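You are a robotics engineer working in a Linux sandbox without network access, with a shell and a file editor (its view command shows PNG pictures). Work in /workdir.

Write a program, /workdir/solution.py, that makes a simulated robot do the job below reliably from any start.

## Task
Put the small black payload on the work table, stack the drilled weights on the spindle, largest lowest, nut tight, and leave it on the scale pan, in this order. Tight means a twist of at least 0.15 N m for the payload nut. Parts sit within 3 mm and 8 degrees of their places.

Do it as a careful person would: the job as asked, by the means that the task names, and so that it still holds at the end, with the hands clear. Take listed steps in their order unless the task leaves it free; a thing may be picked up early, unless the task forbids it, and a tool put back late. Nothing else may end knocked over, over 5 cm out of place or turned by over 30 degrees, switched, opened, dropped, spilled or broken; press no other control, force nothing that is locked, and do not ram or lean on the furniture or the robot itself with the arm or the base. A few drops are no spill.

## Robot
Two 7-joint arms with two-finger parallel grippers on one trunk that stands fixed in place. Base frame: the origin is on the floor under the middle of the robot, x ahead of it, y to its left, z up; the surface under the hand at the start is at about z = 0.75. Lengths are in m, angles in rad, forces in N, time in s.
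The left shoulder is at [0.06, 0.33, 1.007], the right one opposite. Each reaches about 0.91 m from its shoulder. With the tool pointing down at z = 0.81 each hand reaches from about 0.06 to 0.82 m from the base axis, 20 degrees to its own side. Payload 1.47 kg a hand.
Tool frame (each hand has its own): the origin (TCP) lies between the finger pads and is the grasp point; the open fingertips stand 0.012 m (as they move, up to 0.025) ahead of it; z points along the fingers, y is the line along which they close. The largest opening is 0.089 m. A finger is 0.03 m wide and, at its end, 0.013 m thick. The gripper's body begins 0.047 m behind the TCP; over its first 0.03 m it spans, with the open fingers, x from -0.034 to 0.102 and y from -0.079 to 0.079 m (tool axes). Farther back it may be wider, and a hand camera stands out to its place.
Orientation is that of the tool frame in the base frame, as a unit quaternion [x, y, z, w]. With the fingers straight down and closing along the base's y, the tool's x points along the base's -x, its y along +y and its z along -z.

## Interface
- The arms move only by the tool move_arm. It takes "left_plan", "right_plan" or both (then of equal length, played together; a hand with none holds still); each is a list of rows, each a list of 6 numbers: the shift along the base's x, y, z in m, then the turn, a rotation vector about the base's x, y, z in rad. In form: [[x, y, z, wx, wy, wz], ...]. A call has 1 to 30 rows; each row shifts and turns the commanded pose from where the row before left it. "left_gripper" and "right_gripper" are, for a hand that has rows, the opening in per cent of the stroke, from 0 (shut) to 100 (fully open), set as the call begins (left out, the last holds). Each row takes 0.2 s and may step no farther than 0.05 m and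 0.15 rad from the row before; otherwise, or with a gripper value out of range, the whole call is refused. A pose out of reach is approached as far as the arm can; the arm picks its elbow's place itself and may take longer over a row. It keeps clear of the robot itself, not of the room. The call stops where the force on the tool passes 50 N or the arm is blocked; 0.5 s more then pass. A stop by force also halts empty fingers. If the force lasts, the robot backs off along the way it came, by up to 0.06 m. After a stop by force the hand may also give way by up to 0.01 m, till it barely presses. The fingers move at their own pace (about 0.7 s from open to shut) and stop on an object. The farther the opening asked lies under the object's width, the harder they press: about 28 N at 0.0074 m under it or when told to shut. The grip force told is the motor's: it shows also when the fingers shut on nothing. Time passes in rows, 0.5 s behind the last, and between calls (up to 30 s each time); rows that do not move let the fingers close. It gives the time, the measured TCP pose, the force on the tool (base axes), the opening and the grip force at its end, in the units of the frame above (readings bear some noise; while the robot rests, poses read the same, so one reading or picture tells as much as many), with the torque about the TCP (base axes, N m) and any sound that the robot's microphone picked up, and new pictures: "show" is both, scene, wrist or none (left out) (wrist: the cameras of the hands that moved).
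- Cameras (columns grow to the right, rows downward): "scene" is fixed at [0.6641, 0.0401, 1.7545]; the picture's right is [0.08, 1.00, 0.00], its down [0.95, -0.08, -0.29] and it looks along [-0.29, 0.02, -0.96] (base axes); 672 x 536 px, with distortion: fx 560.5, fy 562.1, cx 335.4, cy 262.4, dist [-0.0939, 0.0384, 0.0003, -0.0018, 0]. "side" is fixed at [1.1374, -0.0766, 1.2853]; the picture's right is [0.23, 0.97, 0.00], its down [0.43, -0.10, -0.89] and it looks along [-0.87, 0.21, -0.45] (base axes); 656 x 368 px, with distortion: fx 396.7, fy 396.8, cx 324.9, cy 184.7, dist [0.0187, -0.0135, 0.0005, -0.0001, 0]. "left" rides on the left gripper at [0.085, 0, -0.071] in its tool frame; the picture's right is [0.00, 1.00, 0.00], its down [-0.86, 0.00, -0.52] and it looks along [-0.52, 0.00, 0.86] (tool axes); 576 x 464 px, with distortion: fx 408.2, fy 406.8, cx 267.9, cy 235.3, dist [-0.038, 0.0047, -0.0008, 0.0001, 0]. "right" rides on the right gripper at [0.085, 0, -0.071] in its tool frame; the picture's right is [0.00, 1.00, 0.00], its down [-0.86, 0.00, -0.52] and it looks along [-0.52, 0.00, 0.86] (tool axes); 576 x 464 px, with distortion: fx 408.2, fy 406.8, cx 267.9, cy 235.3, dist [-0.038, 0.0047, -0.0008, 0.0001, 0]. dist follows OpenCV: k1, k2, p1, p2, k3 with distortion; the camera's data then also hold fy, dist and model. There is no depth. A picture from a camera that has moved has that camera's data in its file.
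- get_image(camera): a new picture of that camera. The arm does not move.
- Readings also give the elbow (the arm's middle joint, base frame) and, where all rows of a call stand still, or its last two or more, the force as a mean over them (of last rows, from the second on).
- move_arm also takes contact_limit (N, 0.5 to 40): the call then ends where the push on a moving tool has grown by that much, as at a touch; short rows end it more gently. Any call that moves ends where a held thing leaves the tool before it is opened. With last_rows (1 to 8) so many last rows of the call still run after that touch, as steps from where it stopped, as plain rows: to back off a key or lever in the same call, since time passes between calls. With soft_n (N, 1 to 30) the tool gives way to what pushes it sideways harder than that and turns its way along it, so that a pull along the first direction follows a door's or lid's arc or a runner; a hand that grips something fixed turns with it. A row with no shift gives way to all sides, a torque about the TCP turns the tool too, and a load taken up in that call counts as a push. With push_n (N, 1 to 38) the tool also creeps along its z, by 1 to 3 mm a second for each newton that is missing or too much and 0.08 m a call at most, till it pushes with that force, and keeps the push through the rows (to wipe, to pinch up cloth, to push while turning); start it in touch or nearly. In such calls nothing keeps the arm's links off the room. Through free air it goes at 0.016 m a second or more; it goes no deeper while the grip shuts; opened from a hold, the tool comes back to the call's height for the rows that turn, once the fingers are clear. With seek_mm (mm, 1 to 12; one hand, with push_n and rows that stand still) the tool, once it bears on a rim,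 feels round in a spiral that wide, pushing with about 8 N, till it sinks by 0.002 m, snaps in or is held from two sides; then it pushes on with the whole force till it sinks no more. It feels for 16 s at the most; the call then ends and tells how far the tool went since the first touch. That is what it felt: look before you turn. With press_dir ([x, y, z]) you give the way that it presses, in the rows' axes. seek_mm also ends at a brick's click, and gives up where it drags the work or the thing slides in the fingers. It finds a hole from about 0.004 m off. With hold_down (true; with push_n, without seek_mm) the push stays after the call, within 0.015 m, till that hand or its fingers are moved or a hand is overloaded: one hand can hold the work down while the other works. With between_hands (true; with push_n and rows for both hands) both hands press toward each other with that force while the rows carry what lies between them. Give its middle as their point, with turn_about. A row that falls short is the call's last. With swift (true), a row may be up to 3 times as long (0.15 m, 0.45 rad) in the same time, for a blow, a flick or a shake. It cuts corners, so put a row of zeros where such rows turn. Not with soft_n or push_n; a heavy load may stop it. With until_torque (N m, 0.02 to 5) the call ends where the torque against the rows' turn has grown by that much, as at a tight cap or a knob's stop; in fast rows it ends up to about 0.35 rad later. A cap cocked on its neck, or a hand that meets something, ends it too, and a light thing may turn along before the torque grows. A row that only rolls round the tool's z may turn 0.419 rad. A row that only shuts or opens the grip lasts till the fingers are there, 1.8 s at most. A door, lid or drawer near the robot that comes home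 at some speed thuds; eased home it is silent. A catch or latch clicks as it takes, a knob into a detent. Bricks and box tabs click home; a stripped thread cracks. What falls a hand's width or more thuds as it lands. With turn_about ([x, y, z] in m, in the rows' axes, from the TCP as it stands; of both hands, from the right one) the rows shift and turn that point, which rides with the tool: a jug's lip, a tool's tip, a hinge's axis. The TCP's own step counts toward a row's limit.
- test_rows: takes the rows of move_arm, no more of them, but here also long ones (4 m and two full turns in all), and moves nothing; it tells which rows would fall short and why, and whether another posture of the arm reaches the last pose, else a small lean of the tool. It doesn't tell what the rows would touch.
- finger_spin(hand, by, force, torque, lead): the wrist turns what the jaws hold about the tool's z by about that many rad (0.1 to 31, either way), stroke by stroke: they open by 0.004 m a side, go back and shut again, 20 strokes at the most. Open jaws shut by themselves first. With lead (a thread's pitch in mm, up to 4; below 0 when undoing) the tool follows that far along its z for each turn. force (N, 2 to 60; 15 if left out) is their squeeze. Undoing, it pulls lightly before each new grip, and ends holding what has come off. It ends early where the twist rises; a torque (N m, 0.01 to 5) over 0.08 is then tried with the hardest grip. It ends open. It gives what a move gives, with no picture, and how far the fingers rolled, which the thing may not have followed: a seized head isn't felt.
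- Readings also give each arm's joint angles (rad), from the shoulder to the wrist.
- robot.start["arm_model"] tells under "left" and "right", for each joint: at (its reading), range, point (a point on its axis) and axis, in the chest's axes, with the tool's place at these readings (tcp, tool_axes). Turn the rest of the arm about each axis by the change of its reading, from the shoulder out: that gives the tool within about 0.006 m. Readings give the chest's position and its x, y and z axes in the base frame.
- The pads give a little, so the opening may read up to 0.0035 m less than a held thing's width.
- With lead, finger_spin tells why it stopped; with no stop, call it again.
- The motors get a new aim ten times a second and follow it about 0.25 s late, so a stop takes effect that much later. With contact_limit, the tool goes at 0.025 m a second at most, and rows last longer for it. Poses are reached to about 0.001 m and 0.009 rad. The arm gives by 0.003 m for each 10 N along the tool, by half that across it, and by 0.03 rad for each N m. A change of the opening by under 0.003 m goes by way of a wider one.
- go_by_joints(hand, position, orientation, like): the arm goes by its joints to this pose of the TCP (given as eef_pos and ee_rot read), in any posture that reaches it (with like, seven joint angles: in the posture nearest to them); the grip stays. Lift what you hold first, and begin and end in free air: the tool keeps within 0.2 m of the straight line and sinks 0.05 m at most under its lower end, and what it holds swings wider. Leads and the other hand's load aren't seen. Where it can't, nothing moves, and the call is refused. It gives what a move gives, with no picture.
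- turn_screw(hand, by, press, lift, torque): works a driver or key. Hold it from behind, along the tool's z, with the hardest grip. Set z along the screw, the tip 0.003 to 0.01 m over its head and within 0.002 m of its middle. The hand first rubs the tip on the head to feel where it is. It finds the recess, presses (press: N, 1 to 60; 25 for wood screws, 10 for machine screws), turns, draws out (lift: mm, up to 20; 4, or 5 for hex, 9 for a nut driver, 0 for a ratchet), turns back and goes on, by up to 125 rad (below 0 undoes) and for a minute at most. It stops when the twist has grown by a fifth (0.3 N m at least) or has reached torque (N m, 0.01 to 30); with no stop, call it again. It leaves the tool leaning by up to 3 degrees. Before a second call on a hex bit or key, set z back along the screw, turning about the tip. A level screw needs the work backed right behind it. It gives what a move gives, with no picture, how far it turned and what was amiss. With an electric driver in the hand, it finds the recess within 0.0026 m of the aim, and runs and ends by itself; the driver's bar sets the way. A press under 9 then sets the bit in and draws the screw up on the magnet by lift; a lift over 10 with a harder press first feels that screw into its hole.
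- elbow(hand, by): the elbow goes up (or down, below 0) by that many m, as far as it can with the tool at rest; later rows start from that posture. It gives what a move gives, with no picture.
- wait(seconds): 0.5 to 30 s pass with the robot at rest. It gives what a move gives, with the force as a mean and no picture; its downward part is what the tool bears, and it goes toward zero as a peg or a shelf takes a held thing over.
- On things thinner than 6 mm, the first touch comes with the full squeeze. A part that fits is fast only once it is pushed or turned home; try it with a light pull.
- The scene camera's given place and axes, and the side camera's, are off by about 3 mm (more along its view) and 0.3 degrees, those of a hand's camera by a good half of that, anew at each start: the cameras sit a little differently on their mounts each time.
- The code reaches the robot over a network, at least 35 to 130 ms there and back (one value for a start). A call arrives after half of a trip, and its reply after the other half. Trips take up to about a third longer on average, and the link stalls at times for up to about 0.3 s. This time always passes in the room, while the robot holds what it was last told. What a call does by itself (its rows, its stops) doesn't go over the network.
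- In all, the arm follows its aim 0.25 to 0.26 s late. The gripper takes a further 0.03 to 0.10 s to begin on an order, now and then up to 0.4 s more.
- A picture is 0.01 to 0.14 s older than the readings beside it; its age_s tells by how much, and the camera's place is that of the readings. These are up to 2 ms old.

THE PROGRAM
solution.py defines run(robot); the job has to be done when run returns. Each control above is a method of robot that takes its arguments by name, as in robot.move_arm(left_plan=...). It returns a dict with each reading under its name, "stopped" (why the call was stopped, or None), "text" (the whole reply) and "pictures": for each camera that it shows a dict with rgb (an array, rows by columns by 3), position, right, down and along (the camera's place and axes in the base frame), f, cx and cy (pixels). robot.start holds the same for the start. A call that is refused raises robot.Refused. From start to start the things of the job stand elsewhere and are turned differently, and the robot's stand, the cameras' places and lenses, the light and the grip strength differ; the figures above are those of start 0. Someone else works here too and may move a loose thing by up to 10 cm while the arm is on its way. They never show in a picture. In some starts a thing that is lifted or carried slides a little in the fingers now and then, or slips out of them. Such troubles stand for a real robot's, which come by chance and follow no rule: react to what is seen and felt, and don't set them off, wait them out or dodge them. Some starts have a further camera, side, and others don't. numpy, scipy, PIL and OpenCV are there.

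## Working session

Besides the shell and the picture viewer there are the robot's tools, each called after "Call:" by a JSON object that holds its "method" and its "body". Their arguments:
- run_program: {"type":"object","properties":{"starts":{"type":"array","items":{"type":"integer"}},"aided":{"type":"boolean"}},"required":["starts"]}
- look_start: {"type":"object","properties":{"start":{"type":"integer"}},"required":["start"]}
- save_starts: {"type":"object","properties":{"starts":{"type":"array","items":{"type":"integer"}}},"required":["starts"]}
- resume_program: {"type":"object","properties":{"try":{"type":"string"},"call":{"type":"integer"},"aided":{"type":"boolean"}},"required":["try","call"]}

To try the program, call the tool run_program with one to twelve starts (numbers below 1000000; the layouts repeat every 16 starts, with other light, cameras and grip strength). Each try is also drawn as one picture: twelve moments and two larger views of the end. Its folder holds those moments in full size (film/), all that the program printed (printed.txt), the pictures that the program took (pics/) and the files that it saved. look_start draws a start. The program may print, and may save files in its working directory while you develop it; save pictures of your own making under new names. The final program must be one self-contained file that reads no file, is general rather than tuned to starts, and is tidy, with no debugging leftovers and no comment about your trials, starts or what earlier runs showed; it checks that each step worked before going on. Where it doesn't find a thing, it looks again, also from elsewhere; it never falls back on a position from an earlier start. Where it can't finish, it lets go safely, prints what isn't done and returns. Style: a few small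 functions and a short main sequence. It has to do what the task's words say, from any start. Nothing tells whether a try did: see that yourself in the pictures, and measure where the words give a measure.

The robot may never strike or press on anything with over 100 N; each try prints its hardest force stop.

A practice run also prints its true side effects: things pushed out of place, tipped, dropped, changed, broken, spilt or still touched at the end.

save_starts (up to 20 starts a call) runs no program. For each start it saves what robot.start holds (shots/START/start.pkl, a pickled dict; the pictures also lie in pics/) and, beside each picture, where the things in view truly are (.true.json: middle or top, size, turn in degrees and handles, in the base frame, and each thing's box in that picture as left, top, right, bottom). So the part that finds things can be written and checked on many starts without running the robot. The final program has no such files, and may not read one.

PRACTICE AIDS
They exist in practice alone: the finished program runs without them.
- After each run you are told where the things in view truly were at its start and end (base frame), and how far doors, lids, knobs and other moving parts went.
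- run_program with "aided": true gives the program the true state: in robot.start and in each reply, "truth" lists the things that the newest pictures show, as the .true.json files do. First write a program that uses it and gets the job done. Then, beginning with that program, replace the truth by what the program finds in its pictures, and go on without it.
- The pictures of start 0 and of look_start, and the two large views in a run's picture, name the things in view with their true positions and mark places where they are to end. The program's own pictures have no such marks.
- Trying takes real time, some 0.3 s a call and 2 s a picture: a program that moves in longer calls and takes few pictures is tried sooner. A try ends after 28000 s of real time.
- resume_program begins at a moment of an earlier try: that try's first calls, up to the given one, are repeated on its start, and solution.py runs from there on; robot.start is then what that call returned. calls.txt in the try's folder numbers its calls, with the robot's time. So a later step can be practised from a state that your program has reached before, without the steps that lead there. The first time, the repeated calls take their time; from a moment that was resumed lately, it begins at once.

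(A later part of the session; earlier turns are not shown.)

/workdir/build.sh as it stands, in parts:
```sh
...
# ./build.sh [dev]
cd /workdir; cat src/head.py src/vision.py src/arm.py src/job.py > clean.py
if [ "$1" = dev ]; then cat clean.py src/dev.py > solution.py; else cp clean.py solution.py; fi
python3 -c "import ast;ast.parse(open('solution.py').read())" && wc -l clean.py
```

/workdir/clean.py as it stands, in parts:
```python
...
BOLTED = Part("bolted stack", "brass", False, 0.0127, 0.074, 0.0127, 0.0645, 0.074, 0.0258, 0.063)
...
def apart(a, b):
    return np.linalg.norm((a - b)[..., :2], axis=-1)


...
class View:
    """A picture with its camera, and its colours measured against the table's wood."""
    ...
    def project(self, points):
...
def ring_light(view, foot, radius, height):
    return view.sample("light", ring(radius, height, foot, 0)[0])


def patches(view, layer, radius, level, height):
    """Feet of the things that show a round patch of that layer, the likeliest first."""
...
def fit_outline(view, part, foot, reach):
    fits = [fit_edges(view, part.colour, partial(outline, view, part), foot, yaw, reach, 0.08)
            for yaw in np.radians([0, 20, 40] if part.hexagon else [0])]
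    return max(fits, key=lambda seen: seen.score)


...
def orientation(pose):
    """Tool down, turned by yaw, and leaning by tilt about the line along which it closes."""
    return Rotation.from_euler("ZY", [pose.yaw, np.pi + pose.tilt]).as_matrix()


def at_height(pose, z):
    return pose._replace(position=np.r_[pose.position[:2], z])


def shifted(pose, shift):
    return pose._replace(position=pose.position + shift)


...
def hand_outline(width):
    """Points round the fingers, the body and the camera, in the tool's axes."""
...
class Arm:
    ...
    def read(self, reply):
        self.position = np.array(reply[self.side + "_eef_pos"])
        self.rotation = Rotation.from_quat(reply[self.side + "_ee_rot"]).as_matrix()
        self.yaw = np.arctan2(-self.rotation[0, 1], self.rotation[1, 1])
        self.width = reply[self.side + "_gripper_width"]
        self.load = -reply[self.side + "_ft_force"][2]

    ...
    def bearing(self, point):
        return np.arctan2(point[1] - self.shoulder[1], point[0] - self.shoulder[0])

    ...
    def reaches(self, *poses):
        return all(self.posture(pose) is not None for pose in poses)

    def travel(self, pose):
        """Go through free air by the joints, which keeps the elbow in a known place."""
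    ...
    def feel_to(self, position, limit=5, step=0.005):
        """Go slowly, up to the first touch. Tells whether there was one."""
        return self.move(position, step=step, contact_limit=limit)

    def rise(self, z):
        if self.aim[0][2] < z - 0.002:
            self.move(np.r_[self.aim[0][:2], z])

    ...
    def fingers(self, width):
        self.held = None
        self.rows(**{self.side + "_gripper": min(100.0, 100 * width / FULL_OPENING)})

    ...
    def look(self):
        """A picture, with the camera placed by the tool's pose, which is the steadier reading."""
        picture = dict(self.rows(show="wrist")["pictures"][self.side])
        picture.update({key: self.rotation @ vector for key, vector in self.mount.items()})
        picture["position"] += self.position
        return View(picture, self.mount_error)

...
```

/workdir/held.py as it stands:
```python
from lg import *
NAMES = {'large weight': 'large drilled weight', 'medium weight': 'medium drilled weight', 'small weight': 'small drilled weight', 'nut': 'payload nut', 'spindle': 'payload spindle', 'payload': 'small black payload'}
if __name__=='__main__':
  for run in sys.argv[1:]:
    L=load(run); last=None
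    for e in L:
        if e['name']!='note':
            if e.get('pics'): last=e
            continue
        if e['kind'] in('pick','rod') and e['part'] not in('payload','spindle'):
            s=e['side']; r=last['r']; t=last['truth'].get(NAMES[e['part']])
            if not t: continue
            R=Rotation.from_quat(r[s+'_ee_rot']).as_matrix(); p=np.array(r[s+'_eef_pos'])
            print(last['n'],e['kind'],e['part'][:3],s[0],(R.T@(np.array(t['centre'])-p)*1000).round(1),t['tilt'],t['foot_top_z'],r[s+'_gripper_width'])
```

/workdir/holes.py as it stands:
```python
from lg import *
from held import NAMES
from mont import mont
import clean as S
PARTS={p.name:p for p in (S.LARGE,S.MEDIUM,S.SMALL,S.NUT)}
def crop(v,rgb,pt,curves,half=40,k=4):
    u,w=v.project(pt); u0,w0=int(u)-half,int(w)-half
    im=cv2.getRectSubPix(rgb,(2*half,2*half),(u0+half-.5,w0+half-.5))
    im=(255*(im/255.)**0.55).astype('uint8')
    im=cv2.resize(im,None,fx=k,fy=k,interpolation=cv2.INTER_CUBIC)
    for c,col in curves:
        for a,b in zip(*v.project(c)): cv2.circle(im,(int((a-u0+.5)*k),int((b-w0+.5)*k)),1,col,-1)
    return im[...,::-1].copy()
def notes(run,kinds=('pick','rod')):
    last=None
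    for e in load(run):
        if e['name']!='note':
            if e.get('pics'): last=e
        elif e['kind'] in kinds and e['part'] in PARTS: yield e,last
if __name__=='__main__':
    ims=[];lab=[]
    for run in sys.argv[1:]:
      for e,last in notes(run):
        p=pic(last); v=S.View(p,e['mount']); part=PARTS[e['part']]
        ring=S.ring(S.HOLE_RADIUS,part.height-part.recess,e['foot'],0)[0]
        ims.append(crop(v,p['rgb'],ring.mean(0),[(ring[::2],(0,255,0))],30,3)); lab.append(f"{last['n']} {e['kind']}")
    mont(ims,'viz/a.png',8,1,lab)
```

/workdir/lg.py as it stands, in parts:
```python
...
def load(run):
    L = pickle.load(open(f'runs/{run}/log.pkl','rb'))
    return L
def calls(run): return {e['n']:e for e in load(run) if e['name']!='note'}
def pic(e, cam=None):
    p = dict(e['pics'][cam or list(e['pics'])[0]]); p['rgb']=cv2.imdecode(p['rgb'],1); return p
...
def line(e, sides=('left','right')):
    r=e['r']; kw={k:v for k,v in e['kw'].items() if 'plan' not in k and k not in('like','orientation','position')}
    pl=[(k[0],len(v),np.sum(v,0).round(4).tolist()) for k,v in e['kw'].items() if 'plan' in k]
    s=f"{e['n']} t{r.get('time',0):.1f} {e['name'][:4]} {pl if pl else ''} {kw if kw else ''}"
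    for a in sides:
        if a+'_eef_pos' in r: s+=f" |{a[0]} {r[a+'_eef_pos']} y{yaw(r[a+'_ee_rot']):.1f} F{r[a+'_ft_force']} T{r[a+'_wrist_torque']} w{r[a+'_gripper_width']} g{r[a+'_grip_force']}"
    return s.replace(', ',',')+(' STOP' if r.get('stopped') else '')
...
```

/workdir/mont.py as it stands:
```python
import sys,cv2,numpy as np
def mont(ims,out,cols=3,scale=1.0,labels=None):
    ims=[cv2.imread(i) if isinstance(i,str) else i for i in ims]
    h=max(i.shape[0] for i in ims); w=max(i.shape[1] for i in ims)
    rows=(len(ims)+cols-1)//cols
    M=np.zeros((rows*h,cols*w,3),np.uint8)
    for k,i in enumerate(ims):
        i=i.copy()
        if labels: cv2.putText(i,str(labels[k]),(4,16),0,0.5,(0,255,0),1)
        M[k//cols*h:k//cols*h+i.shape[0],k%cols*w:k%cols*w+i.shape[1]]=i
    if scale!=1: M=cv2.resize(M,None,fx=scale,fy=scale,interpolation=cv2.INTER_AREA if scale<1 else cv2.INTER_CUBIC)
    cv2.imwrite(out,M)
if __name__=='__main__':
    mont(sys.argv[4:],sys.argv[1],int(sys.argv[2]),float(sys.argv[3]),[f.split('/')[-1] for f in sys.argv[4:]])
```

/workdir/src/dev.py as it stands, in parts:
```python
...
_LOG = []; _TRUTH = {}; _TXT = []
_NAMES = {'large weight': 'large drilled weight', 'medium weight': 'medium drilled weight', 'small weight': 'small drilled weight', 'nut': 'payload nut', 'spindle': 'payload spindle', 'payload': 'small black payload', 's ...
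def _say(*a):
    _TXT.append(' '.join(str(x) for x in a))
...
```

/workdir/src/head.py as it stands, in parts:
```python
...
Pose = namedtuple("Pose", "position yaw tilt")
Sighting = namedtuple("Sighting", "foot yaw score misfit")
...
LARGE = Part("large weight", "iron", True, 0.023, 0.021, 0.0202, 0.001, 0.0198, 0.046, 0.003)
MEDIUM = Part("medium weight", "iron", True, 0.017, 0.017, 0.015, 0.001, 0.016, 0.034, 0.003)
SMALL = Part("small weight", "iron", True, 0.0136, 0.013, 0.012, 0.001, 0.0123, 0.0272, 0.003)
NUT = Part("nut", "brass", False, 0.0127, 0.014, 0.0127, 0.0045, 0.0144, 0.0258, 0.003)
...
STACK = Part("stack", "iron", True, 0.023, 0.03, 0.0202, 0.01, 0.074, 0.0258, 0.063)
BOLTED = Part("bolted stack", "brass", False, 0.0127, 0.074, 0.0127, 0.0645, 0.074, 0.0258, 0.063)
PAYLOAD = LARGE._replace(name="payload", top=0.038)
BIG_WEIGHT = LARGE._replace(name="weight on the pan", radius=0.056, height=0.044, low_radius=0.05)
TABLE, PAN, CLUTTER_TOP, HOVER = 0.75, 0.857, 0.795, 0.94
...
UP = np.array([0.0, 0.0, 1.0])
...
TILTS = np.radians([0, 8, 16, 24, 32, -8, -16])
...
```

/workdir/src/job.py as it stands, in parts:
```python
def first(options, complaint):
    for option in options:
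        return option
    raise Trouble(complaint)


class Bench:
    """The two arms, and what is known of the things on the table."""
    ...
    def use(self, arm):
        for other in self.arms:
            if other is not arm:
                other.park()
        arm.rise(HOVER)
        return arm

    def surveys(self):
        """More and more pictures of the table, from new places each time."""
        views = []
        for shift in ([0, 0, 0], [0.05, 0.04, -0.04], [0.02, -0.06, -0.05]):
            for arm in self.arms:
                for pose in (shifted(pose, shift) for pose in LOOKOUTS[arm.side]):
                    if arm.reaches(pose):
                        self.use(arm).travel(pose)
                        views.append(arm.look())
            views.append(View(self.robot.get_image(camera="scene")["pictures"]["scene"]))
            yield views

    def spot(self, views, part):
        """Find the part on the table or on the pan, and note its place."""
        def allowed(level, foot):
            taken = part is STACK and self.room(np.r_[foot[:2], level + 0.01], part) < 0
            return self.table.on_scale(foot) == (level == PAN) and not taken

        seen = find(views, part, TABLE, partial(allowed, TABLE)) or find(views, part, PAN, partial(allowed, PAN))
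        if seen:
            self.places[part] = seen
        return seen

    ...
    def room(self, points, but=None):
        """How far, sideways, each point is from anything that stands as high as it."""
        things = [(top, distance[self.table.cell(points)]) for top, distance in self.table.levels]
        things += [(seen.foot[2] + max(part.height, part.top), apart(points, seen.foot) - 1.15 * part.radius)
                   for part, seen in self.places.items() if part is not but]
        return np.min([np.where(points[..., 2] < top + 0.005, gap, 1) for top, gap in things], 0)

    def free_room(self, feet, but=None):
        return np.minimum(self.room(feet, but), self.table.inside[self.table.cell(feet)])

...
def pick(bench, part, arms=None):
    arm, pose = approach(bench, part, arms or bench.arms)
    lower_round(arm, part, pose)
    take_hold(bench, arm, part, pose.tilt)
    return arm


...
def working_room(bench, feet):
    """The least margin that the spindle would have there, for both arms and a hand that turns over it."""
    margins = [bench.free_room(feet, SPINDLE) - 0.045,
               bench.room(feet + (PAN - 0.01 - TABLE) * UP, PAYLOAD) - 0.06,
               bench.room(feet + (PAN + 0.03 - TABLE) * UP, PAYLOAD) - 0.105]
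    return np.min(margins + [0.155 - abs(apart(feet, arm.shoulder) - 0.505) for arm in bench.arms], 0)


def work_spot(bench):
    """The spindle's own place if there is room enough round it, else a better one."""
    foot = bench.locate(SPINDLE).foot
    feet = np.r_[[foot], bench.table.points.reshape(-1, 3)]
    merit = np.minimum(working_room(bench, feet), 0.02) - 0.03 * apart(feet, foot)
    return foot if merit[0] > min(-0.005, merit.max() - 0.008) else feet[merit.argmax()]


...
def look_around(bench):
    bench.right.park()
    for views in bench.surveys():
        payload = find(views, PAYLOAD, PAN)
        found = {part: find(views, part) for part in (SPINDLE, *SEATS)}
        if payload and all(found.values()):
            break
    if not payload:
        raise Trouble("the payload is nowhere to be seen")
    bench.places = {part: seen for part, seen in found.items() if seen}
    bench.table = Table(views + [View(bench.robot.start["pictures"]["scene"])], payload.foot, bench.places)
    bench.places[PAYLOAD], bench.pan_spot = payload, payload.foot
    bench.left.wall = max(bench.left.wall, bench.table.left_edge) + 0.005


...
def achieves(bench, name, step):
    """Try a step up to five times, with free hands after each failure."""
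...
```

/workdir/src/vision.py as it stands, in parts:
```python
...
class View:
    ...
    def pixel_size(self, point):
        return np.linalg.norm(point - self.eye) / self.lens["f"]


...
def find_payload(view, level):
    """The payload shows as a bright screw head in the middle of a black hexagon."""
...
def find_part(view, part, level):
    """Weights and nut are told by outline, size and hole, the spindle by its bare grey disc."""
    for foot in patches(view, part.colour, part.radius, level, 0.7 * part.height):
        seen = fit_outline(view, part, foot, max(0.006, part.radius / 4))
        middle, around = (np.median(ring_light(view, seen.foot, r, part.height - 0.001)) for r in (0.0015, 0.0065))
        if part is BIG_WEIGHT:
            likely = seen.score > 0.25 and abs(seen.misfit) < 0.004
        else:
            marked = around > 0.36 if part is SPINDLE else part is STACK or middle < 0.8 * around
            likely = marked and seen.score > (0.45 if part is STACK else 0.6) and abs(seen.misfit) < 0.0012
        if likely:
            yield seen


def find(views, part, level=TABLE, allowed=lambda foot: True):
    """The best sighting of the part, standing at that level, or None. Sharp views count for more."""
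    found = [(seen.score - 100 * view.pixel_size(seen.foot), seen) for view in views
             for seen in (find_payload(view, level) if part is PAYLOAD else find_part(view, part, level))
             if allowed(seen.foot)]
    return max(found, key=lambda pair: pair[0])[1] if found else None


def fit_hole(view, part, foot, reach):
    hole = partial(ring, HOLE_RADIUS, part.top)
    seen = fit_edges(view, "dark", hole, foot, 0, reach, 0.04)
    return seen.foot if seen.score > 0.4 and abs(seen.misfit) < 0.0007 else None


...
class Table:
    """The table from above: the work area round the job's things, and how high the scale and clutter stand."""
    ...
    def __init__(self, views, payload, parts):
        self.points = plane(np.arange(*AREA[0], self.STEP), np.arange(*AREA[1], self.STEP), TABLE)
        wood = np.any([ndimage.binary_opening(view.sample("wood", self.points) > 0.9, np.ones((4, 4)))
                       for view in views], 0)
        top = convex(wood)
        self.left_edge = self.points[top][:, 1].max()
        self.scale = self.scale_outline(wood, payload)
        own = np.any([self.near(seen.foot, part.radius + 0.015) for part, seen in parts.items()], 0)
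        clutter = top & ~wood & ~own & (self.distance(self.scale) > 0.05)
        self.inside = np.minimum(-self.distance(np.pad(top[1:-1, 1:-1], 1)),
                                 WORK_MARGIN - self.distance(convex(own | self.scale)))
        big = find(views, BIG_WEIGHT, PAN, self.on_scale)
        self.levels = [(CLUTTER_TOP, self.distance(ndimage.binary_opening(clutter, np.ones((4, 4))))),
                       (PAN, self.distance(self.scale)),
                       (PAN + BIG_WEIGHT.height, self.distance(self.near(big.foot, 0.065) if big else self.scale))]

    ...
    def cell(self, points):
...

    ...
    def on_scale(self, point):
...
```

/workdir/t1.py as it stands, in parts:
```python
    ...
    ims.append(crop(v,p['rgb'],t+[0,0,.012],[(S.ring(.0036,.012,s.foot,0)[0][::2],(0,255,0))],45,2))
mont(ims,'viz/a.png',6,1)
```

```bash
cd /workdir; cat > /tmp/a.py <<'E'
import sys; sys.path.insert(0,'/workdir')
from lg import *
import clean as S, re
from mont import mont
ims=[]
for s in (1,3,7,11,6):
    run=f'016_start{s}'
    t=open(f'runs/{run}/trace.txt').read()
    n=int(re.search(r'(\d+) t\d+ leave_on_pan',t).group(1))
    C=calls(run)
    p=pic(C[n]); v=S.View(p); tr=C[n]['truth']['payload nut']; foot=np.r_[tr['centre'][:2],S.PAN]
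    u,w=v.project(foot+[0,0,.07]); u,w=int(u),int(w)
    a=p['rgb'][w-45:w+45,u-45:u+45,::-1]; b=np.uint8(255*v.layers['brass'][w-45:w+45,u-45:u+45])[...,None].repeat(3,2)
    ims.append(np.r_[a,b])
    for part in (S.BOLTED,S.BOLTED._replace(low=.074)):
        c=S.patches(v,'brass',part.radius,S.PAN,.7*part.height); c=c[np.argsort(S.apart(c,foot))][:1]
        f=S.fit_outline(v,part,foot,.006); print(s,((c-foot)*1000).round(1),((f.foot-foot)*1000).round(1),round(f.score,2),round(f.misfit*1000,2),[round(float(np.median(S.ring_light(v,f.foot,r,.073))),2) for r in (.0015,.0065)])
mont(ims,'viz/a.png',5,2.5)
E
python3 /tmp/a.py
```

```text
1 [[-1. -7.  0.]] [1.5 0.4 0. ] 0.58 -0.74 [0.16, 1.03]
1 [[-1. -7.  0.]] [1.5 2.3 0. ] 0.91 0.5 [0.46, 1.03]
3 [[ -1. -11.   0.]] [ 1.1 -2.   0. ] 0.57 -0.66 [0.14, 0.81]
3 [[ -1. -11.   0.]] [ 1.5 -0.1  0. ] 0.86 0.55 [0.31, 0.81]
7 [[ -1. -10.   0.]] [-1.4 -1.9  0. ] 0.63 -0.56 [0.13, 0.89]
7 [[ -1. -10.   0.]] [-1.3 -0.   0. ] 0.87 0.67 [0.42, 0.88]
11 [[  0. -11.   0.]] [-1.1 -1.8  0. ] 0.59 -0.77 [0.13, 0.92]
11 [[  0. -11.   0.]] [-1.1 -0.1  0. ] 0.9 0.34 [0.35, 0.9]
6 [[  1. -10.   0.]] [-0.  -1.9  0. ] 0.58 -0.78 [0.12, 1.03]
6 [[  1. -10.   0.]] [-0.2 -0.2  0. ] 0.91 0.37 [0.45, 1.02]
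```

View /workdir/viz/a.png

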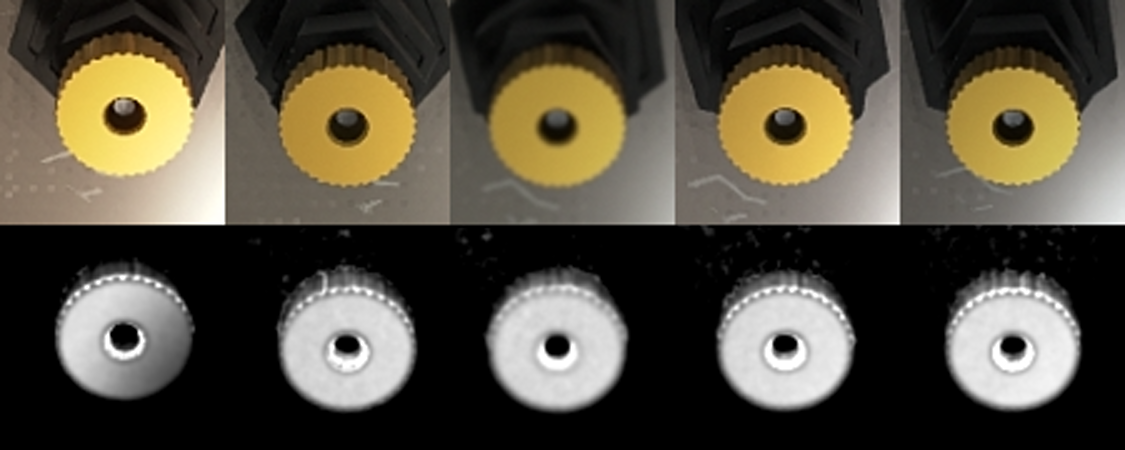

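```bash
cd /workdir; cat > ed.py <<'E'
def sub(f,a,b,n=1):
    s=open(f).read(); assert s.count(a)>=1,(f,a); assert n==0 or s.count(a)==n,(f,a,s.count(a)); open(f,'w').write(s.replace(a,b))
H,V,A,J,D='src/head.py','src/vision.py','src/arm.py','src/job.py','src/dev.py'
def between(f,a,b,new):
    s=open(f).read(); i=s.index(a); j=s.index(b,i) if b else len(s); open(f,'w').write(s[:i]+new+s[j:])
E
python3 - <<'E'
from ed import *
sub(H,'False, 0.0127, 0.074, 0.0127, 0.0645, 0.074,','False, 0.013, 0.074, 0.013, 0.074, 0.074,')
sub(V,'level, 0.7 * part.height)','level, 0.7 * part.height + 0.3 * part.low)')
sub(V,'part is STACK or middle','part in (STACK, BOLTED) or middle')
sub(J,'taken = part is STACK and','taken = part in (STACK, BOLTED) and')
E
./build.sh dev
cat > /tmp/a.py <<'E'
import sys; sys.path.insert(0,'/workdir')
from lg import *
import clean as S, re
for s in (1,3,7,8,11,4,6):
    run=f'016_start{s}'
    t=open(f'runs/{run}/trace.txt').read()
    n=int(re.search(r'(\d+) t\d+ leave_on_pan',t).group(1))
    C=calls(run); out=[]
    for k in [k for k in C if k>=n and C[k].get('pics')][:7]:
        v=S.View(pic(C[k])); tr=C[n]['truth']['payload nut']
        seen=S.find([v],S.BOLTED,S.PAN); f=S.find([v],S.BOLTED,S.TABLE)
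        out.append((k,seen and (((seen.foot[:2]-tr['centre'][:2])*1000).round().tolist(),round(float(seen.score),2),round(float(seen.misfit*1000),1)),f and f.foot.round(3).tolist()))
    print(s,str(out).replace(' ',''))
E
python3 /tmp/a.py
cat > /tmp/b.py <<'E'
import sys; sys.path.insert(0,'/workdir')
from lg import *
import clean as S, glob, os
from mont import mont
class R: pass
ims=[];lab=[]
for run in sorted(os.path.basename(p) for p in glob.glob('runs/016_*')):
    s=int(run.split('start')[1]); st=pickle.load(open(f'shots/{s}/start.pkl','rb'))
    r=R(); r.start=st; b=S.Bench(r); C=calls(run)
    views=[S.View(pic(C[k])) for k in C if k<=12 and C[k].get('pics')]
    pay=S.find(views,S.PAYLOAD,S.PAN); b.places={p:S.find(views,p) for p in (S.SPINDLE,*S.SEATS)}
    b.table=S.Table(views+[S.View(st['pictures']['scene'])],pay.foot,b.places); b.places[S.PAYLOAD]=pay
    spot=S.work_spot(b); T=b.table
    im=np.zeros(T.scale.shape+(3,),np.uint8); im[T.inside>0]=(120,160,200); im[T.levels[0][1]<0]=(60,60,60); im[T.scale]=(200,200,200); im[T.levels[2][1]<0]=(0,0,0)
    for p,sn in b.places.items(): cv2.circle(im,tuple(int(c) for c in T.cell(sn.foot)[::-1]),int(p.radius/.004),(255,0,0) if p is S.SPINDLE else (0,0,255),-1)
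    cv2.circle(im,tuple(int(c) for c in T.cell(spot)[::-1]),6,(0,255,0),1)
    m=S.working_room(b,np.array([b.places[S.SPINDLE].foot,spot]))*1000
    ims.append(im); lab.append(f'{s} {m[0]:.0f} {m[1]:.0f}')
mont(ims,'viz/a.png',5,1.2,lab)
E
python3 /tmp/b.py
```

```text
892 clean.py
1 [(203,([1.0,2.0],0.92,0.2),None),(207,None,None),(209,None,None),(212,([2.0,2.0],0.76,0.1),None),(214,None,None),(215,None,None)]
3 [(237,([1.0,-0.0],0.85,0.3),None),(241,None,None),(243,None,None),(246,None,None),(248,None,None),(249,None,None),(252,None,None)]
7 [(185,([-1.0,-0.0],0.87,0.4),None),(189,None,None),(191,None,None),(194,None,None),(196,None,None),(197,([2.0,1.0],0.64,-0.0),[0.771,-0.201,0.75]),(200,None,None)]
8 [(191,([0.0,-0.0],0.92,0.0),None),(195,None,None),(197,None,None),(200,([1.0,-3.0],0.76,-0.2),None),(202,([-0.0,-2.0],0.73,0.3),None),(203,([-2.0,5.0],0.69,-0.6),[0.641,0.177,0.75]),(206,([-1.0,-0.0],0.94,0.0),None)]
11 [(244,([-1.0,-0.0],0.9,0.1),None),(248,None,None),(250,None,None),(253,None,None),(255,([-1.0,-0.0],0.84,1.0),None),(256,None,[0.674,-0.157,0.75]),(259,([-1.0,0.0],0.91,0.1),None)]
4 [(217,([-1.0,0.0],0.9,0.2),None)]
6 [(198,([-0.0,-0.0],0.91,0.1),None)]
```

View /workdir/viz/a.png

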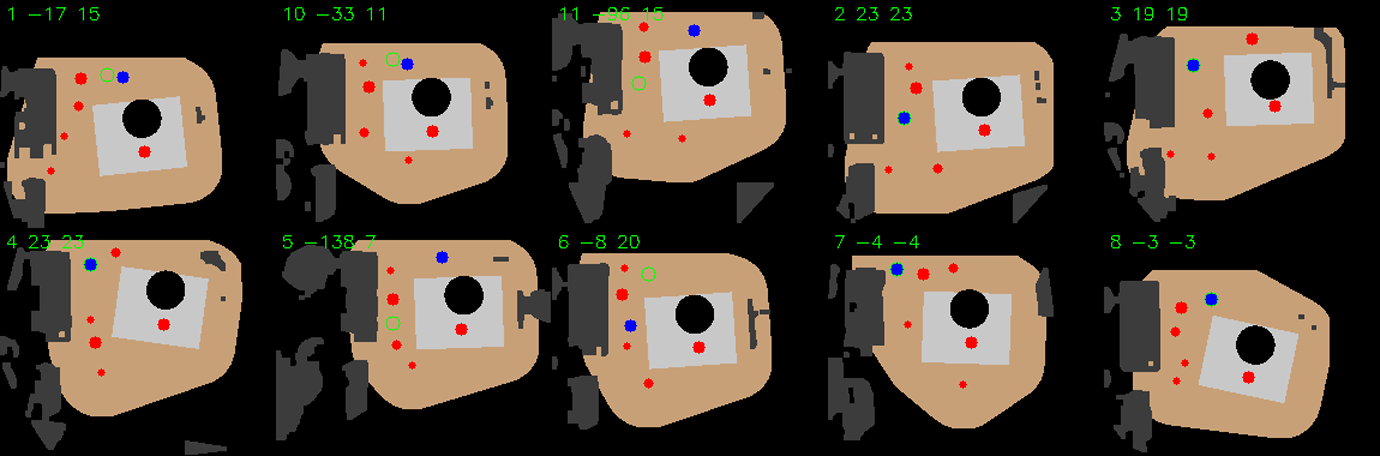

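```bash
cd /workdir; cat > build.sh <<'E'
#!/bin/sh
# ./build.sh [dev [scenario]]
cd /workdir; cat src/head.py src/vision.py src/arm.py src/job.py > clean.py
if [ "$1" = dev ]; then cat clean.py src/dev.py ${2:+src/scen_$2.py} > solution.py; else cp clean.py solution.py; fi
python3 -c "import ast;ast.parse(open('solution.py').read())" && wc -l clean.py
E
python3 - <<'E'
from ed import *
between(V,'def find(views','def fit_hole','''def find(views, part, levels=(TABLE,), allowed=lambda foot: True):
    """The best sighting of the part, standing at one of those levels, or None. Sharp views count for more."""
    found = [(seen.score - 100 * view.pixel_size(seen.foot), seen) for view in views for level in levels
             for seen in (find_payload(view, level) if part is PAYLOAD else find_part(view, part, level))
             if allowed(seen.foot)]
    return max(found, key=lambda pair: pair[0])[1] if found else None


''')
sub(V,'find(views, BIG_WEIGHT, PAN, self.on_scale)','find(views, BIG_WEIGHT, [PAN], self.on_scale)')
sub(J,'find(views, PAYLOAD, PAN)','find(views, PAYLOAD, [PAN])')
between(J,'        def allowed(level, foot):','        if seen:','''        def allowed(foot):
            taken = part in (STACK, BOLTED) and self.room(foot + 0.01 * UP, part) < 0
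            return self.table.on_scale(foot) == (foot[2] > CLUTTER_TOP) and not taken

        seen = find(views, part, [TABLE, PAN], allowed)
''')
E
cat > src/scen_lay.py <<'E'


def _lay(bench, part, k):
    global TILTS
    keep = TILTS; TILTS = np.radians([-16, -24])
    arm = pick(bench, part); TILTS = keep
    feet = bench.table.points[::3, ::3].reshape(-1, 3)
    feet = feet[np.argsort(-bench.free_room(feet).clip(max=.07) + 0.02 * np.random.RandomState(k).rand(len(feet)))][:300]
    def options():
        for foot in feet:
            for yaw in np.random.RandomState(k).permutation(np.radians(np.arange(0, 360, 20))):
                pose = Pose(foot + (part.radius + 0.008) * UP, yaw, arm.held.tilt + np.radians(72))
                pose = shifted(pose, -orientation(pose) @ (arm.held.offset - [0, 0, part.height / 2]))
                pts = np.r_[hand_outline(0.06), hand_outline(0.06) - [0, 0, .08], hand_outline(0.06) - [0, 0, .16]]
                if bench.room(pose.position + pts @ orientation(pose).T).min() > 0.015 and arm.reaches(pose, at_height(pose, 0.97)):
                    yield pose
    pose = first(options(), 'no lay')
    arm.rise(0.97); arm.travel(at_height(pose, 0.97))
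    arm.feel_to(pose.position - 0.006 * UP, limit=3)
    arm.fingers(part.grip_width + 0.03)
    arm.rise(0.97)
    bench.places[part] = Sighting(np.r_[pose.position[:2], TABLE], 0, 1, 0)
def _run(robot):
    bench = Bench(robot)
    look_around(bench)
    for k, part in enumerate((PAYLOAD, LARGE, MEDIUM, SMALL, NUT)):
        achieves(bench, 'lay ' + part.name, lambda b: _lay(b, part, k + int(bench.pan_spot[0] * 1000)))
    next(bench.surveys())
    for part in (PAYLOAD, LARGE, MEDIUM, SMALL, NUT):
        t = _TRUTH[_NAMES[part.name]]; _say(part.name, t)
        foot = np.r_[t['centre'][:2], .95]
        for turn in (-1, 0.7):
            for arm in bench.arms[::-1]:
                pose = Pose(foot, arm.bearing(foot) + np.pi + turn, 0)
                if arm.reaches(pose):
                    bench.use(arm).travel(pose); arm.fingers(0.06); arm.look(); break
E
./build.sh dev lay
```

```text
892 clean.py
```

Call:
{"method": "run_program", "body": {"starts": [3,4,8], "aided": true}}

```text
start 3: the program ran to its end; ended at 1828 s after 930 calls; force stops 0; side effects: payload tipped; picture: runs/017_start3/film.png
truly, at the start (base frame, m): small black payload middle [0.512, 0.266, 0.875], turned 9.0 degrees; work table top [0.707, -0.15, 0.75], turned 0.0 degrees; scale pan top [0.516, 0.271, 0.857], turned 1.0 degrees; payload spindle middle [0.376, -0.003, 0.785], turned -121.0 degrees; large drilled weight middle [0.289, 0.192, 0.76], turned -21.0 degrees; medium drilled weight middle [0.538, 0.043, 0.758], turned -12.0 degrees; small drilled weight middle [0.684, 0.056, 0.756], turned 106.0 degrees; payload nut middle [0.672, -0.08, 0.757], turned 146.0 degrees; two kilo iron weight middle [0.401, 0.262, 0.879], turned 37.0 degrees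; one kilo iron weight middle [0.35, -0.136, 0.773], turned 4.0 degrees; five hundred gram iron weight middle [0.446, -0.128, 0.769], turned -6.0 degrees; wooden weight tray middle [0.44, -0.135, 0.758], turned 0.0 degrees; hundred gram iron weight middle [0.518, -0.106, 0.764], turned -12.0 degrees; two hundred gram iron weight middle [0.518, -0.16, 0.766], turned 10.0 degrees; steel scale pan middle [0.46, 0.27, 0.851], turned 1.0 degrees; lab beaker middle [0.468, -0.312, 0.797], turned 65.0 degrees
truly, at the end (base frame, m): small black payload middle [0.676, 0.159, 0.773], turned 162.0 degrees; work table top [0.707, -0.15, 0.75], turned 0.0 degrees; scale pan top [0.516, 0.271, 0.857], turned 1.0 degrees; payload spindle middle [0.376, -0.003, 0.785], turned -121.0 degrees; large drilled weight middle [0.726, -0.017, 0.771], turned 73.0 degrees; medium drilled weight middle [0.693, -0.004, 0.758], turned 71.0 degrees; small drilled weight middle [0.716, 0.138, 0.756], turned 36.0 degrees; payload nut middle [0.672, -0.08, 0.757], turned 146.0 degrees; weight case lid middle [0.75, -0.16, 0.8], turned to -0.0 degrees (shut 0.0, open 105.0); wooden weight case middle [0.75, -0.16, 0.765], turned 0.0 degrees; fifty gram iron weight middle [0.562, -0.128, 0.762], turned 20.0 degrees; hundred gram iron weight middle [0.518, -0.106, 0.764], turned -12.0 degrees; two hundred gram iron weight middle [0.518, -0.16, 0.766], turned 10.0 degrees; cal key middle [0.538, 0.126, 0.809], slid to -0.0 (shut 0.0, open 0.001); nut middle [0.622, -0.286, 0.758], turned 51.0 degrees; unit key middle [0.542, 0.14, 0.821], slid to -0.0 (shut 0.0, open 0.001)
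truly, parts that move: scale power switch turns from -12 (shut) to 12 (open) degrees: 12 at the start, 12 to 12 on the way, 12 at the end; zero key slides from 0 (shut) to 1 (open) mm: -0 at the start, -0 to -0 on the way, -0 at the end; tare key slides from 0 (shut) to 1 (open) mm: -0 at the start, -0 to -0 on the way, -0 at the end; unit key slides from 0 (shut) to 1 (open) mm: -0 at the start, -0 to -0 on the way, -0 at the end; pieces key slides from 0 (shut) to 1 (open) mm: -0 at the start, -0 to -0 on the way, -0 at the end; memory plus key slides from 0 (shut) to 1 (open) mm: -0 at the start, -0 to -0 on the way, -0 at the end; cal key slides from 0 (shut) to 1 (open) mm: -0 at the start, -0 to -0 on the way, -0 at the end; weight case lid turns from 0 (shut) to 105 (open) degrees: -0 at the start, -0 to -0 on the way, -0 at the end
Could not lay medium weight: the right arm refused to move: it found no way there; nothing moved.
Could not free the hands: the medium weight slipped out of the fingers.
Could not lay medium weight: the medium weight is nowhere to be seen.
Could not lay medium weight: the medium weight is nowhere to be seen.
Could not lay medium weight: the medium weight is nowhere to be seen.
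Could not lay medium weight: the medium weight is nowhere to be seen.
Could not lay small weight: the small weight slipped out of the fingers.
Could not lay small weight: the small weight is not where it was seen.
Could not lay small weight: the small weight is not where it was seen.
Could not lay small weight: the small weight is not where it was seen.
Could not lay small weight: the small weight is not where it was seen.
Could not lay nut: the nut is not where it was seen.
Could not lay nut: the nut is not where it was seen.
Could not lay nut: the nut is not where it was seen.
Could not lay nut: the nut is not where it was seen.
Could not lay nut: the nut is not where it was seen.

start 4: the program ran to its end; ended at 285 s after 128 calls; force stops 0; side effects: payload tipped; picture: runs/017_start4/film.png
truly, at the start (base frame, m): small black payload middle [0.477, 0.238, 0.875], turned 2.0 degrees; work table top [0.657, -0.15, 0.75], turned 0.0 degrees; scale pan top [0.481, 0.242, 0.857], turned -6.0 degrees; payload spindle middle [0.281, -0.001, 0.785], turned -74.0 degrees; large drilled weight middle [0.538, 0.013, 0.76], turned 116.0 degrees; medium drilled weight middle [0.243, 0.083, 0.758], turned -30.0 degrees; small drilled weight middle [0.464, -0.004, 0.756], turned -114.0 degrees; payload nut middle [0.643, 0.036, 0.757], turned -6.0 degrees; two kilo iron weight middle [0.366, 0.249, 0.879], turned 29.0 degrees; steel scale pan middle [0.425, 0.248, 0.851], turned -6.0 degrees; scale power switch middle [0.304, 0.225, 0.805], turned to 12.0 degrees (shut -12.0, open 12.0); five hundred gram iron weight middle [0.396, -0.128, 0.769], turned -6.0 degrees; zero key middle [0.455, 0.114, 0.821], slid to -0.0 (shut 0.0, open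 0.001); pieces key middle [0.448, 0.099, 0.809], slid to -0.0 (shut 0.0, open 0.001); tare key middle [0.473, 0.112, 0.821], slid to -0.0 (shut 0.0, open 0.001); memory plus key middle [0.466, 0.097, 0.809], slid to -0.0 (shut 0.0, open 0.001)
truly, at the end (base frame, m): small black payload middle [0.643, 0.268, 0.773], turned -172.0 degrees; work table top [0.657, -0.15, 0.75], turned 0.0 degrees; scale pan top [0.481, 0.242, 0.857], turned -6.0 degrees; payload spindle middle [0.281, -0.001, 0.785], turned -74.0 degrees; large drilled weight middle [0.708, 0.098, 0.771], turned 167.0 degrees; medium drilled weight middle [0.597, 0.125, 0.766], turned -3.0 degrees; small drilled weight middle [0.555, -0.009, 0.763], turned -135.0 degrees; payload nut middle [0.67, -0.044, 0.757], turned -161.0 degrees; weight case lid middle [0.7, -0.16, 0.8], turned to -0.0 degrees (shut 0.0, open 105.0); wooden weight case middle [0.7, -0.16, 0.765], turned 0.0 degrees; fifty gram iron weight middle [0.512, -0.128, 0.762], turned 20.0 degrees; unit key middle [0.491, 0.11, 0.821], slid to -0.0 (shut 0.0, open 0.001); cal key middle [0.484, 0.096, 0.809], slid to -0.0 (shut 0.0, open 0.001); hundred gram iron weight middle [0.468, -0.106, 0.764], turned -12.0 degrees; tare key middle [0.473, 0.112, 0.821], slid to -0.0 (shut 0.0, open 0.001); memory plus key middle [0.466, 0.097, 0.809], slid to -0.0 (shut 0.0, open 0.001)
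truly, parts that move: scale power switch turns from -12 (shut) to 12 (open) degrees: 12 at the start, 12 to 12 on the way, 12 at the end; zero key slides from 0 (shut) to 1 (open) mm: -0 at the start, -0 to -0 on the way, -0 at the end; pieces key slides from 0 (shut) to 1 (open) mm: -0 at the start, -0 to -0 on the way, -0 at the end; tare key slides from 0 (shut) to 1 (open) mm: -0 at the start, -0 to -0 on the way, -0 at the end; memory plus key slides from 0 (shut) to 1 (open) mm: -0 at the start, -0 to -0 on the way, -0 at the end; unit key slides from 0 (shut) to 1 (open) mm: -0 at the start, -0 to -0 on the way, -0 at the end; cal key slides from 0 (shut) to 1 (open) mm: -0 at the start, -0 to -0 on the way, -0 at the end; weight case lid turns from 0 (shut) to 105 (open) degrees: -0 at the start, -0 to -0 on the way, -0 at the end

start 8: the program ran to its end; ended at 339 s after 149 calls; force stops 0; side effects: payload tipped; picture: runs/017_start8/film.png
truly, at the start (base frame, m): small black payload middle [0.657, 0.182, 0.875], turned -5.0 degrees; work table top [0.757, -0.2, 0.75], turned 0.0 degrees; scale pan top [0.661, 0.185, 0.857], turned -13.0 degrees; payload spindle middle [0.396, 0.058, 0.785], turned -10.0 degrees; large drilled weight middle [0.425, -0.045, 0.76], turned 19.0 degrees; medium drilled weight middle [0.506, -0.065, 0.758], turned -84.0 degrees; small drilled weight middle [0.61, -0.031, 0.756], turned -19.0 degrees; payload nut middle [0.671, -0.06, 0.757], turned -138.0 degrees; two kilo iron weight middle [0.548, 0.204, 0.879], turned 23.0 degrees; scale power switch middle [0.484, 0.187, 0.805], turned to 12.0 degrees (shut -12.0, open 12.0); steel scale pan middle [0.607, 0.197, 0.851], turned -12.0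 degrees; one kilo iron weight middle [0.4, -0.186, 0.773], turned 4.0 degrees; five hundred gram iron weight middle [0.496, -0.178, 0.769], turned -6.0 degrees; bench scale middle [0.601, 0.171, 0.802], turned -12.0 degrees; zero key middle [0.621, 0.06, 0.821], slid to -0.0 (shut 0.0, open 0.001); wooden weight tray middle [0.49, -0.185, 0.758], turned 0.0 degrees
truly, at the end (base frame, m): small black payload middle [0.417, 0.246, 0.773], turned 25.0 degrees; work table top [0.757, -0.2, 0.75], turned 0.0 degrees; scale pan top [0.661, 0.185, 0.857], turned -13.0 degrees; payload spindle middle [0.396, 0.058, 0.785], turned -10.0 degrees; large drilled weight middle [0.355, -0.056, 0.771], turned -94.0 degrees; medium drilled weight middle [0.461, -0.016, 0.766], turned 178.0 degrees; small drilled weight middle [0.738, -0.002, 0.763], turned 166.0 degrees; payload nut middle [0.664, -0.06, 0.757], turned -138.0 degrees; unit key middle [0.657, 0.052, 0.821], slid to -0.0 (shut 0.0, open 0.001); cal key middle [0.648, 0.039, 0.809], slid to -0.0 (shut 0.0, open 0.001); tare key middle [0.639, 0.056, 0.821], slid to -0.0 (shut 0.0, open 0.001); memory plus key middle [0.631, 0.043, 0.809], slid to -0.0 (shut 0.0, open 0.001); zero key middle [0.621, 0.06, 0.821], slid to -0.0 (shut 0.0, open 0.001); pieces key middle [0.613, 0.047, 0.809], slid to -0.0 (shut 0.0, open 0.001); fifty gram iron weight middle [0.612, -0.178, 0.762], turned 20.0 degrees; hundred gram iron weight middle [0.568, -0.156, 0.764], turned -12.0 degrees
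truly, parts that move: scale power switch turns from -12 (shut) to 12 (open) degrees: 12 at the start, 12 to 12 on the way, 12 at the end; zero key slides from 0 (shut) to 1 (open) mm: -0 at the start, -0 to -0 on the way, -0 at the end; pieces key slides from 0 (shut) to 1 (open) mm: -0 at the start, -0 to -0 on the way, -0 at the end; tare key slides from 0 (shut) to 1 (open) mm: -0 at the start, -0 to -0 on the way, -0 at the end; unit key slides from 0 (shut) to 1 (open) mm: -0 at the start, -0 to -0 on the way, -0 at the end; memory plus key slides from 0 (shut) to 1 (open) mm: -0 at the start, -0 to -0 on the way, -0 at the end; cal key slides from 0 (shut) to 1 (open) mm: -0 at the start, -0 to -0 on the way, -0 at the end; weight case lid turns from 0 (shut) to 105 (open) degrees: -0 at the start, -0 to -0 on the way, -0 at the end
Could not lay nut: the nut sits badly in the fingers.
Could not lay nut: the right arm refused to move: it found no way there; nothing moved.
Could not lay nut: the nut sits badly in the fingers.
Could not lay nut: the nut sits badly in the fingers.
Could not lay nut: the nut sits badly in the fingers.
```

```bash
cd /workdir; cut -c1-170 runs/017_start3/trace.txt | head -50; python3 drops.py 017_start3 | cut -c1-250; for s in 4 8; do tail -7 runs/017_start$s/trace.txt | cut -c1-170; done; grep TROUBLE runs/017_start8/trace.txt
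```

```text
12 t22 look_around ({spi: ([0.376,-0.005],0.99),lar: ([0.288,0.191],0.92),med: ([0.536,0.044],0.87),sma: ([0.682,0.057],0.89),nut: ([0.67,-0.082],0.88),pay: ([0.51,0.267]
15 t37 approach (pay,l,([0.516,0.26 ,0.886]),yaw,129,tilt,-16,room,-36.9,([0.3,-1.0],0.0,0))
18 t45 take_hold (pay,[1.7,0.2,30.3],([0.3,-1.0],0.0,0))
27 t70 approach (lar,r,([0.285,0.194,0.779]),yaw,339,tilt,-16,room,16.0,([1.7,-0.3],0.0,0))
31 t82 take_hold (lar,[-3.8,-1.0,30.0],([7.5,-3.7],0.0,0))
39 t104 approach (med,r,([0.535,0.039,0.781]),yaw,47,tilt,-16,room,-8.0,([1.5,0.6],0.0,0))
43 t116 take_hold (med,[-2.8,-0.7,34.3],([5.4,4.3],0.0,0))
REFUSED go_by_joints it found no way there; nothing moved
  ! 47 go_by_joints stopped (right hand): the held thing left the tool; the commanded pose is now the measured one [(heard,thud)]
47 t122 put_on_table TROUBLE the medium weight slipped out of the fingers
47 t122 free_hands TROUBLE the medium weight slipped out of the fingers
48 t123 free_hands 
94 t212 approach TROUBLE the medium weight is nowhere to be seen
95 t225 free_hands 
128 t284 approach TROUBLE the medium weight is nowhere to be seen
129 t294 free_hands 
162 t353 approach TROUBLE the medium weight is nowhere to be seen
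163 t363 free_hands 
235 t505 approach TROUBLE the medium weight is nowhere to be seen
236 t514 free_hands 
239 t519 approach (sma,l,([0.683,0.062,0.781]),yaw,287,tilt,-16,room,24.0,([0.7,-0.1],0.0,0))
243 t530 take_hold (sma,[-1.4,0.7,33.6],([1.4,-2.9],0.0,0))
  ! 244 move_arm None [(heard,thud)]
245 t533 free_hands 
296 t646 approach TROUBLE the small weight is not where it was seen
297 t648 free_hands 
359 t774 approach TROUBLE the small weight is not where it was seen
360 t776 free_hands 
411 t889 approach TROUBLE the small weight is not where it was seen
412 t890 free_hands 
485 t1036 approach TROUBLE the small weight is not where it was seen
486 t1038 free_hands 
559 t1172 approach TROUBLE the nut is not where it was seen
560 t1174 free_hands 
644 t1328 approach TROUBLE the nut is not where it was seen
645 t1330 free_hands 
729 t1476 approach TROUBLE the nut is not where it was seen
730 t1478 free_hands 
814 t1632 approach TROUBLE the nut is not where it was seen
815 t1634 free_hands 
899 t1779 approach TROUBLE the nut is not where it was seen
900 t1781 free_hands 
payload {name: small black payload,centre: [0.676,0.159,0.773],size: [0.054,0.046,0.036],yaw: 162.0,tilt: 82,foot_top_z: [0.747,0.798]}
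large weight {name: large drilled weight,centre: [0.726,-0.017,0.771],size: [0.054,0.046,0.021],yaw: 73.0,tilt: 82,foot_top_z: [0.735,0.807]}
medium weight {name: medium drilled weight,centre: [0.693,-0.004,0.758],size: [0.04,0.034,0.017],yaw: 71.0,tilt: 180,foot_top_z: [0.75,0.767]}
small weight {name: small drilled weight,centre: [0.716,0.138,0.756],size: [0.032,0.027,0.013],yaw: 36.0,tilt: 180,foot_top_z: [0.75,0.763]}
nut {name: payload nut,centre: [0.672,-0.08,0.757],size: [0.026,0.026,0.014],yaw: 146.0,tilt: 0,foot_top_z: [0.75,0.764]}
cpu 256
017_start3 47 medium weight r tilt -16 go_by_joints dt 6.7 picked [0.536 0.039 0.782] prev [0.536 0.038 0.991] at [0.546 0.029 0.99 ] -> ([0.693, -0.004, 0.758], 180) ['heard'] True
017_start3 244 small weight l tilt -16 move_arm dt 2.4 picked [0.682 0.063 0.782] prev [0.682 0.063 0.782] at [0.684 0.062 0.973] -> ([0.716, 0.138, 0.756], 180) ['heard'] False
81 t201 take_hold (nut,[2.1,-0.4,31.2],([-1.0,0.6],0.0,0))
payload {name: small black payload,centre: [0.643,0.268,0.773],size: [0.054,0.046,0.036],yaw: -172.0,tilt: 82,foot_top_z: [0.735,0.81]}
large weight {name: large drilled weight,centre: [0.708,0.098,0.771],size: [0.054,0.046,0.021],yaw: 167.0,tilt: 82,foot_top_z: [0.735,0.807]}
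medium weight {name: medium drilled weight,centre: [0.597,0.125,0.766],size: [0.04,0.034,0.017],yaw: -3.0,tilt: 83,foot_top_z: [0.74,0.793]}
small weight {name: small drilled weight,centre: [0.555,-0.009,0.763],size: [0.032,0.027,0.013],yaw: -135.0,tilt: 83,foot_top_z: [0.748,0.777]}
nut {name: payload nut,centre: [0.67,-0.044,0.757],size: [0.026,0.026,0.014],yaw: -161.0,tilt: 0,foot_top_z: [0.75,0.764]}
cpu 24
114 t286 free_hands 
payload {name: small black payload,centre: [0.417,0.246,0.773],size: [0.054,0.046,0.036],yaw: 25.0,tilt: 82,foot_top_z: [0.747,0.798]}
large weight {name: large drilled weight,centre: [0.355,-0.056,0.771],size: [0.054,0.046,0.021],yaw: -94.0,tilt: 82,foot_top_z: [0.735,0.807]}
medium weight {name: medium drilled weight,centre: [0.461,-0.016,0.766],size: [0.04,0.034,0.017],yaw: 178.0,tilt: 83,foot_top_z: [0.74,0.793]}
small weight {name: small drilled weight,centre: [0.738,-0.002,0.763],size: [0.032,0.027,0.013],yaw: 166.0,tilt: 83,foot_top_z: [0.748,0.777]}
nut {name: payload nut,centre: [0.664,-0.06,0.757],size: [0.026,0.026,0.014],yaw: -138.0,tilt: 0,foot_top_z: [0.75,0.764]}
cpu 35
70 t199 take_hold TROUBLE the nut sits badly in the fingers
94 t248 take_hold TROUBLE the nut sits badly in the fingers
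103 t265 take_hold TROUBLE the nut sits badly in the fingers
112 t282 take_hold TROUBLE the nut sits badly in the fingers
```

```bash
cd /workdir; grep approach runs/017_start8/trace.txt | grep nut | cut -c1-130; cat > /tmp/a.py <<'E'
import sys; sys.path.insert(0,'/workdir')
from lg import *
import clean as S
from mont import mont
ims=[];lab=[]
C=calls('017_start8')
for n in (70,94): ims.append(pic(C[n])['rgb'][...,::-1]); lab.append(f'8 {n}')
C=calls('017_start3')
ks=[k for k in C if 486<k<530 and C[k].get('pics') and C[k-1]['kw'].keys()&{'left_gripper','right_gripper'}]
for n in ks[:2]:
    sd=list(C[n]['pics'])[0]; print(line(C[n],(sd,)),C[n]['r'][sd+'_ee_rot']); ims.append(pic(C[n])['rgb'][...,::-1]); lab.append(f'3 {n}')
mont(ims,'viz/a.png',4,0.6,lab)
from holes import crop
ims=[];lab=[]
for run in ('017_start3','017_start4','017_start8'):
    C=calls(run); ks=[k for k in C if C[k].get('pics')][-10:]
    for k,name in zip(ks,np.repeat(['small black payload','large drilled weight','medium drilled weight','small drilled weight','payload nut'],2)):
        if name=='payload nut': continue
        p=pic(C[k]); v=S.View(p); ims.append(crop(v,p['rgb'],np.array(C[k]['truth'][name]['centre']),[],60,1.4)); lab.append(f'{run[9:]} {k}')
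mont(ims,'viz/b.png',8,1,lab)
E
python3 /tmp/a.py
```

```text
66 t187 approach (nut,r,([ 0.664,-0.059, 0.781]),yaw,0,tilt,-16,room,-4.0,([-0.0,0.6],0.0,0))
75 t205 approach (nut,r,([ 0.664,-0.058, 0.781]),yaw,360,tilt,-16,room,-4.0,([0.1,0.7],0.0,0))
90 t237 approach (nut,r,([ 0.651,-0.06 , 0.781]),yaw,360,tilt,-16,room,4.0,([0.1,0.6],0.0,0))
99 t254 approach (nut,r,([ 0.651,-0.06 , 0.781]),yaw,360,tilt,-16,room,4.0,([0.3,0.7],0.0,0))
108 t271 approach (nut,r,([ 0.651,-0.06 , 0.781]),yaw,360,tilt,-16,room,4.0,([-0.2,0.1],0.0,0))
489 t1045.5 move [('l',1,[0.0,0.0,0.0,0.0,0.0,0.0])] {'show': 'wrist'} |l [0.6688,-0.0752,0.9404] y279.8 F[-0.3,-0.1,-0.6] T[0.0,0.05,-0.03] w0.0419 g0.1 [0.638, 0.757, -0.09, 0.107]
503 t1072.6 move [('l',1,[0.0,0.0,0.0,0.0,0.0,0.0])] {'show': 'wrist'} |l [0.6685,-0.0759,0.9405] y279.9 F[0.3,0.5,-0.1] T[0.03,0.03,0.01] w0.0419 g0.0 [0.637, 0.758, -0.088, 0.105]
```

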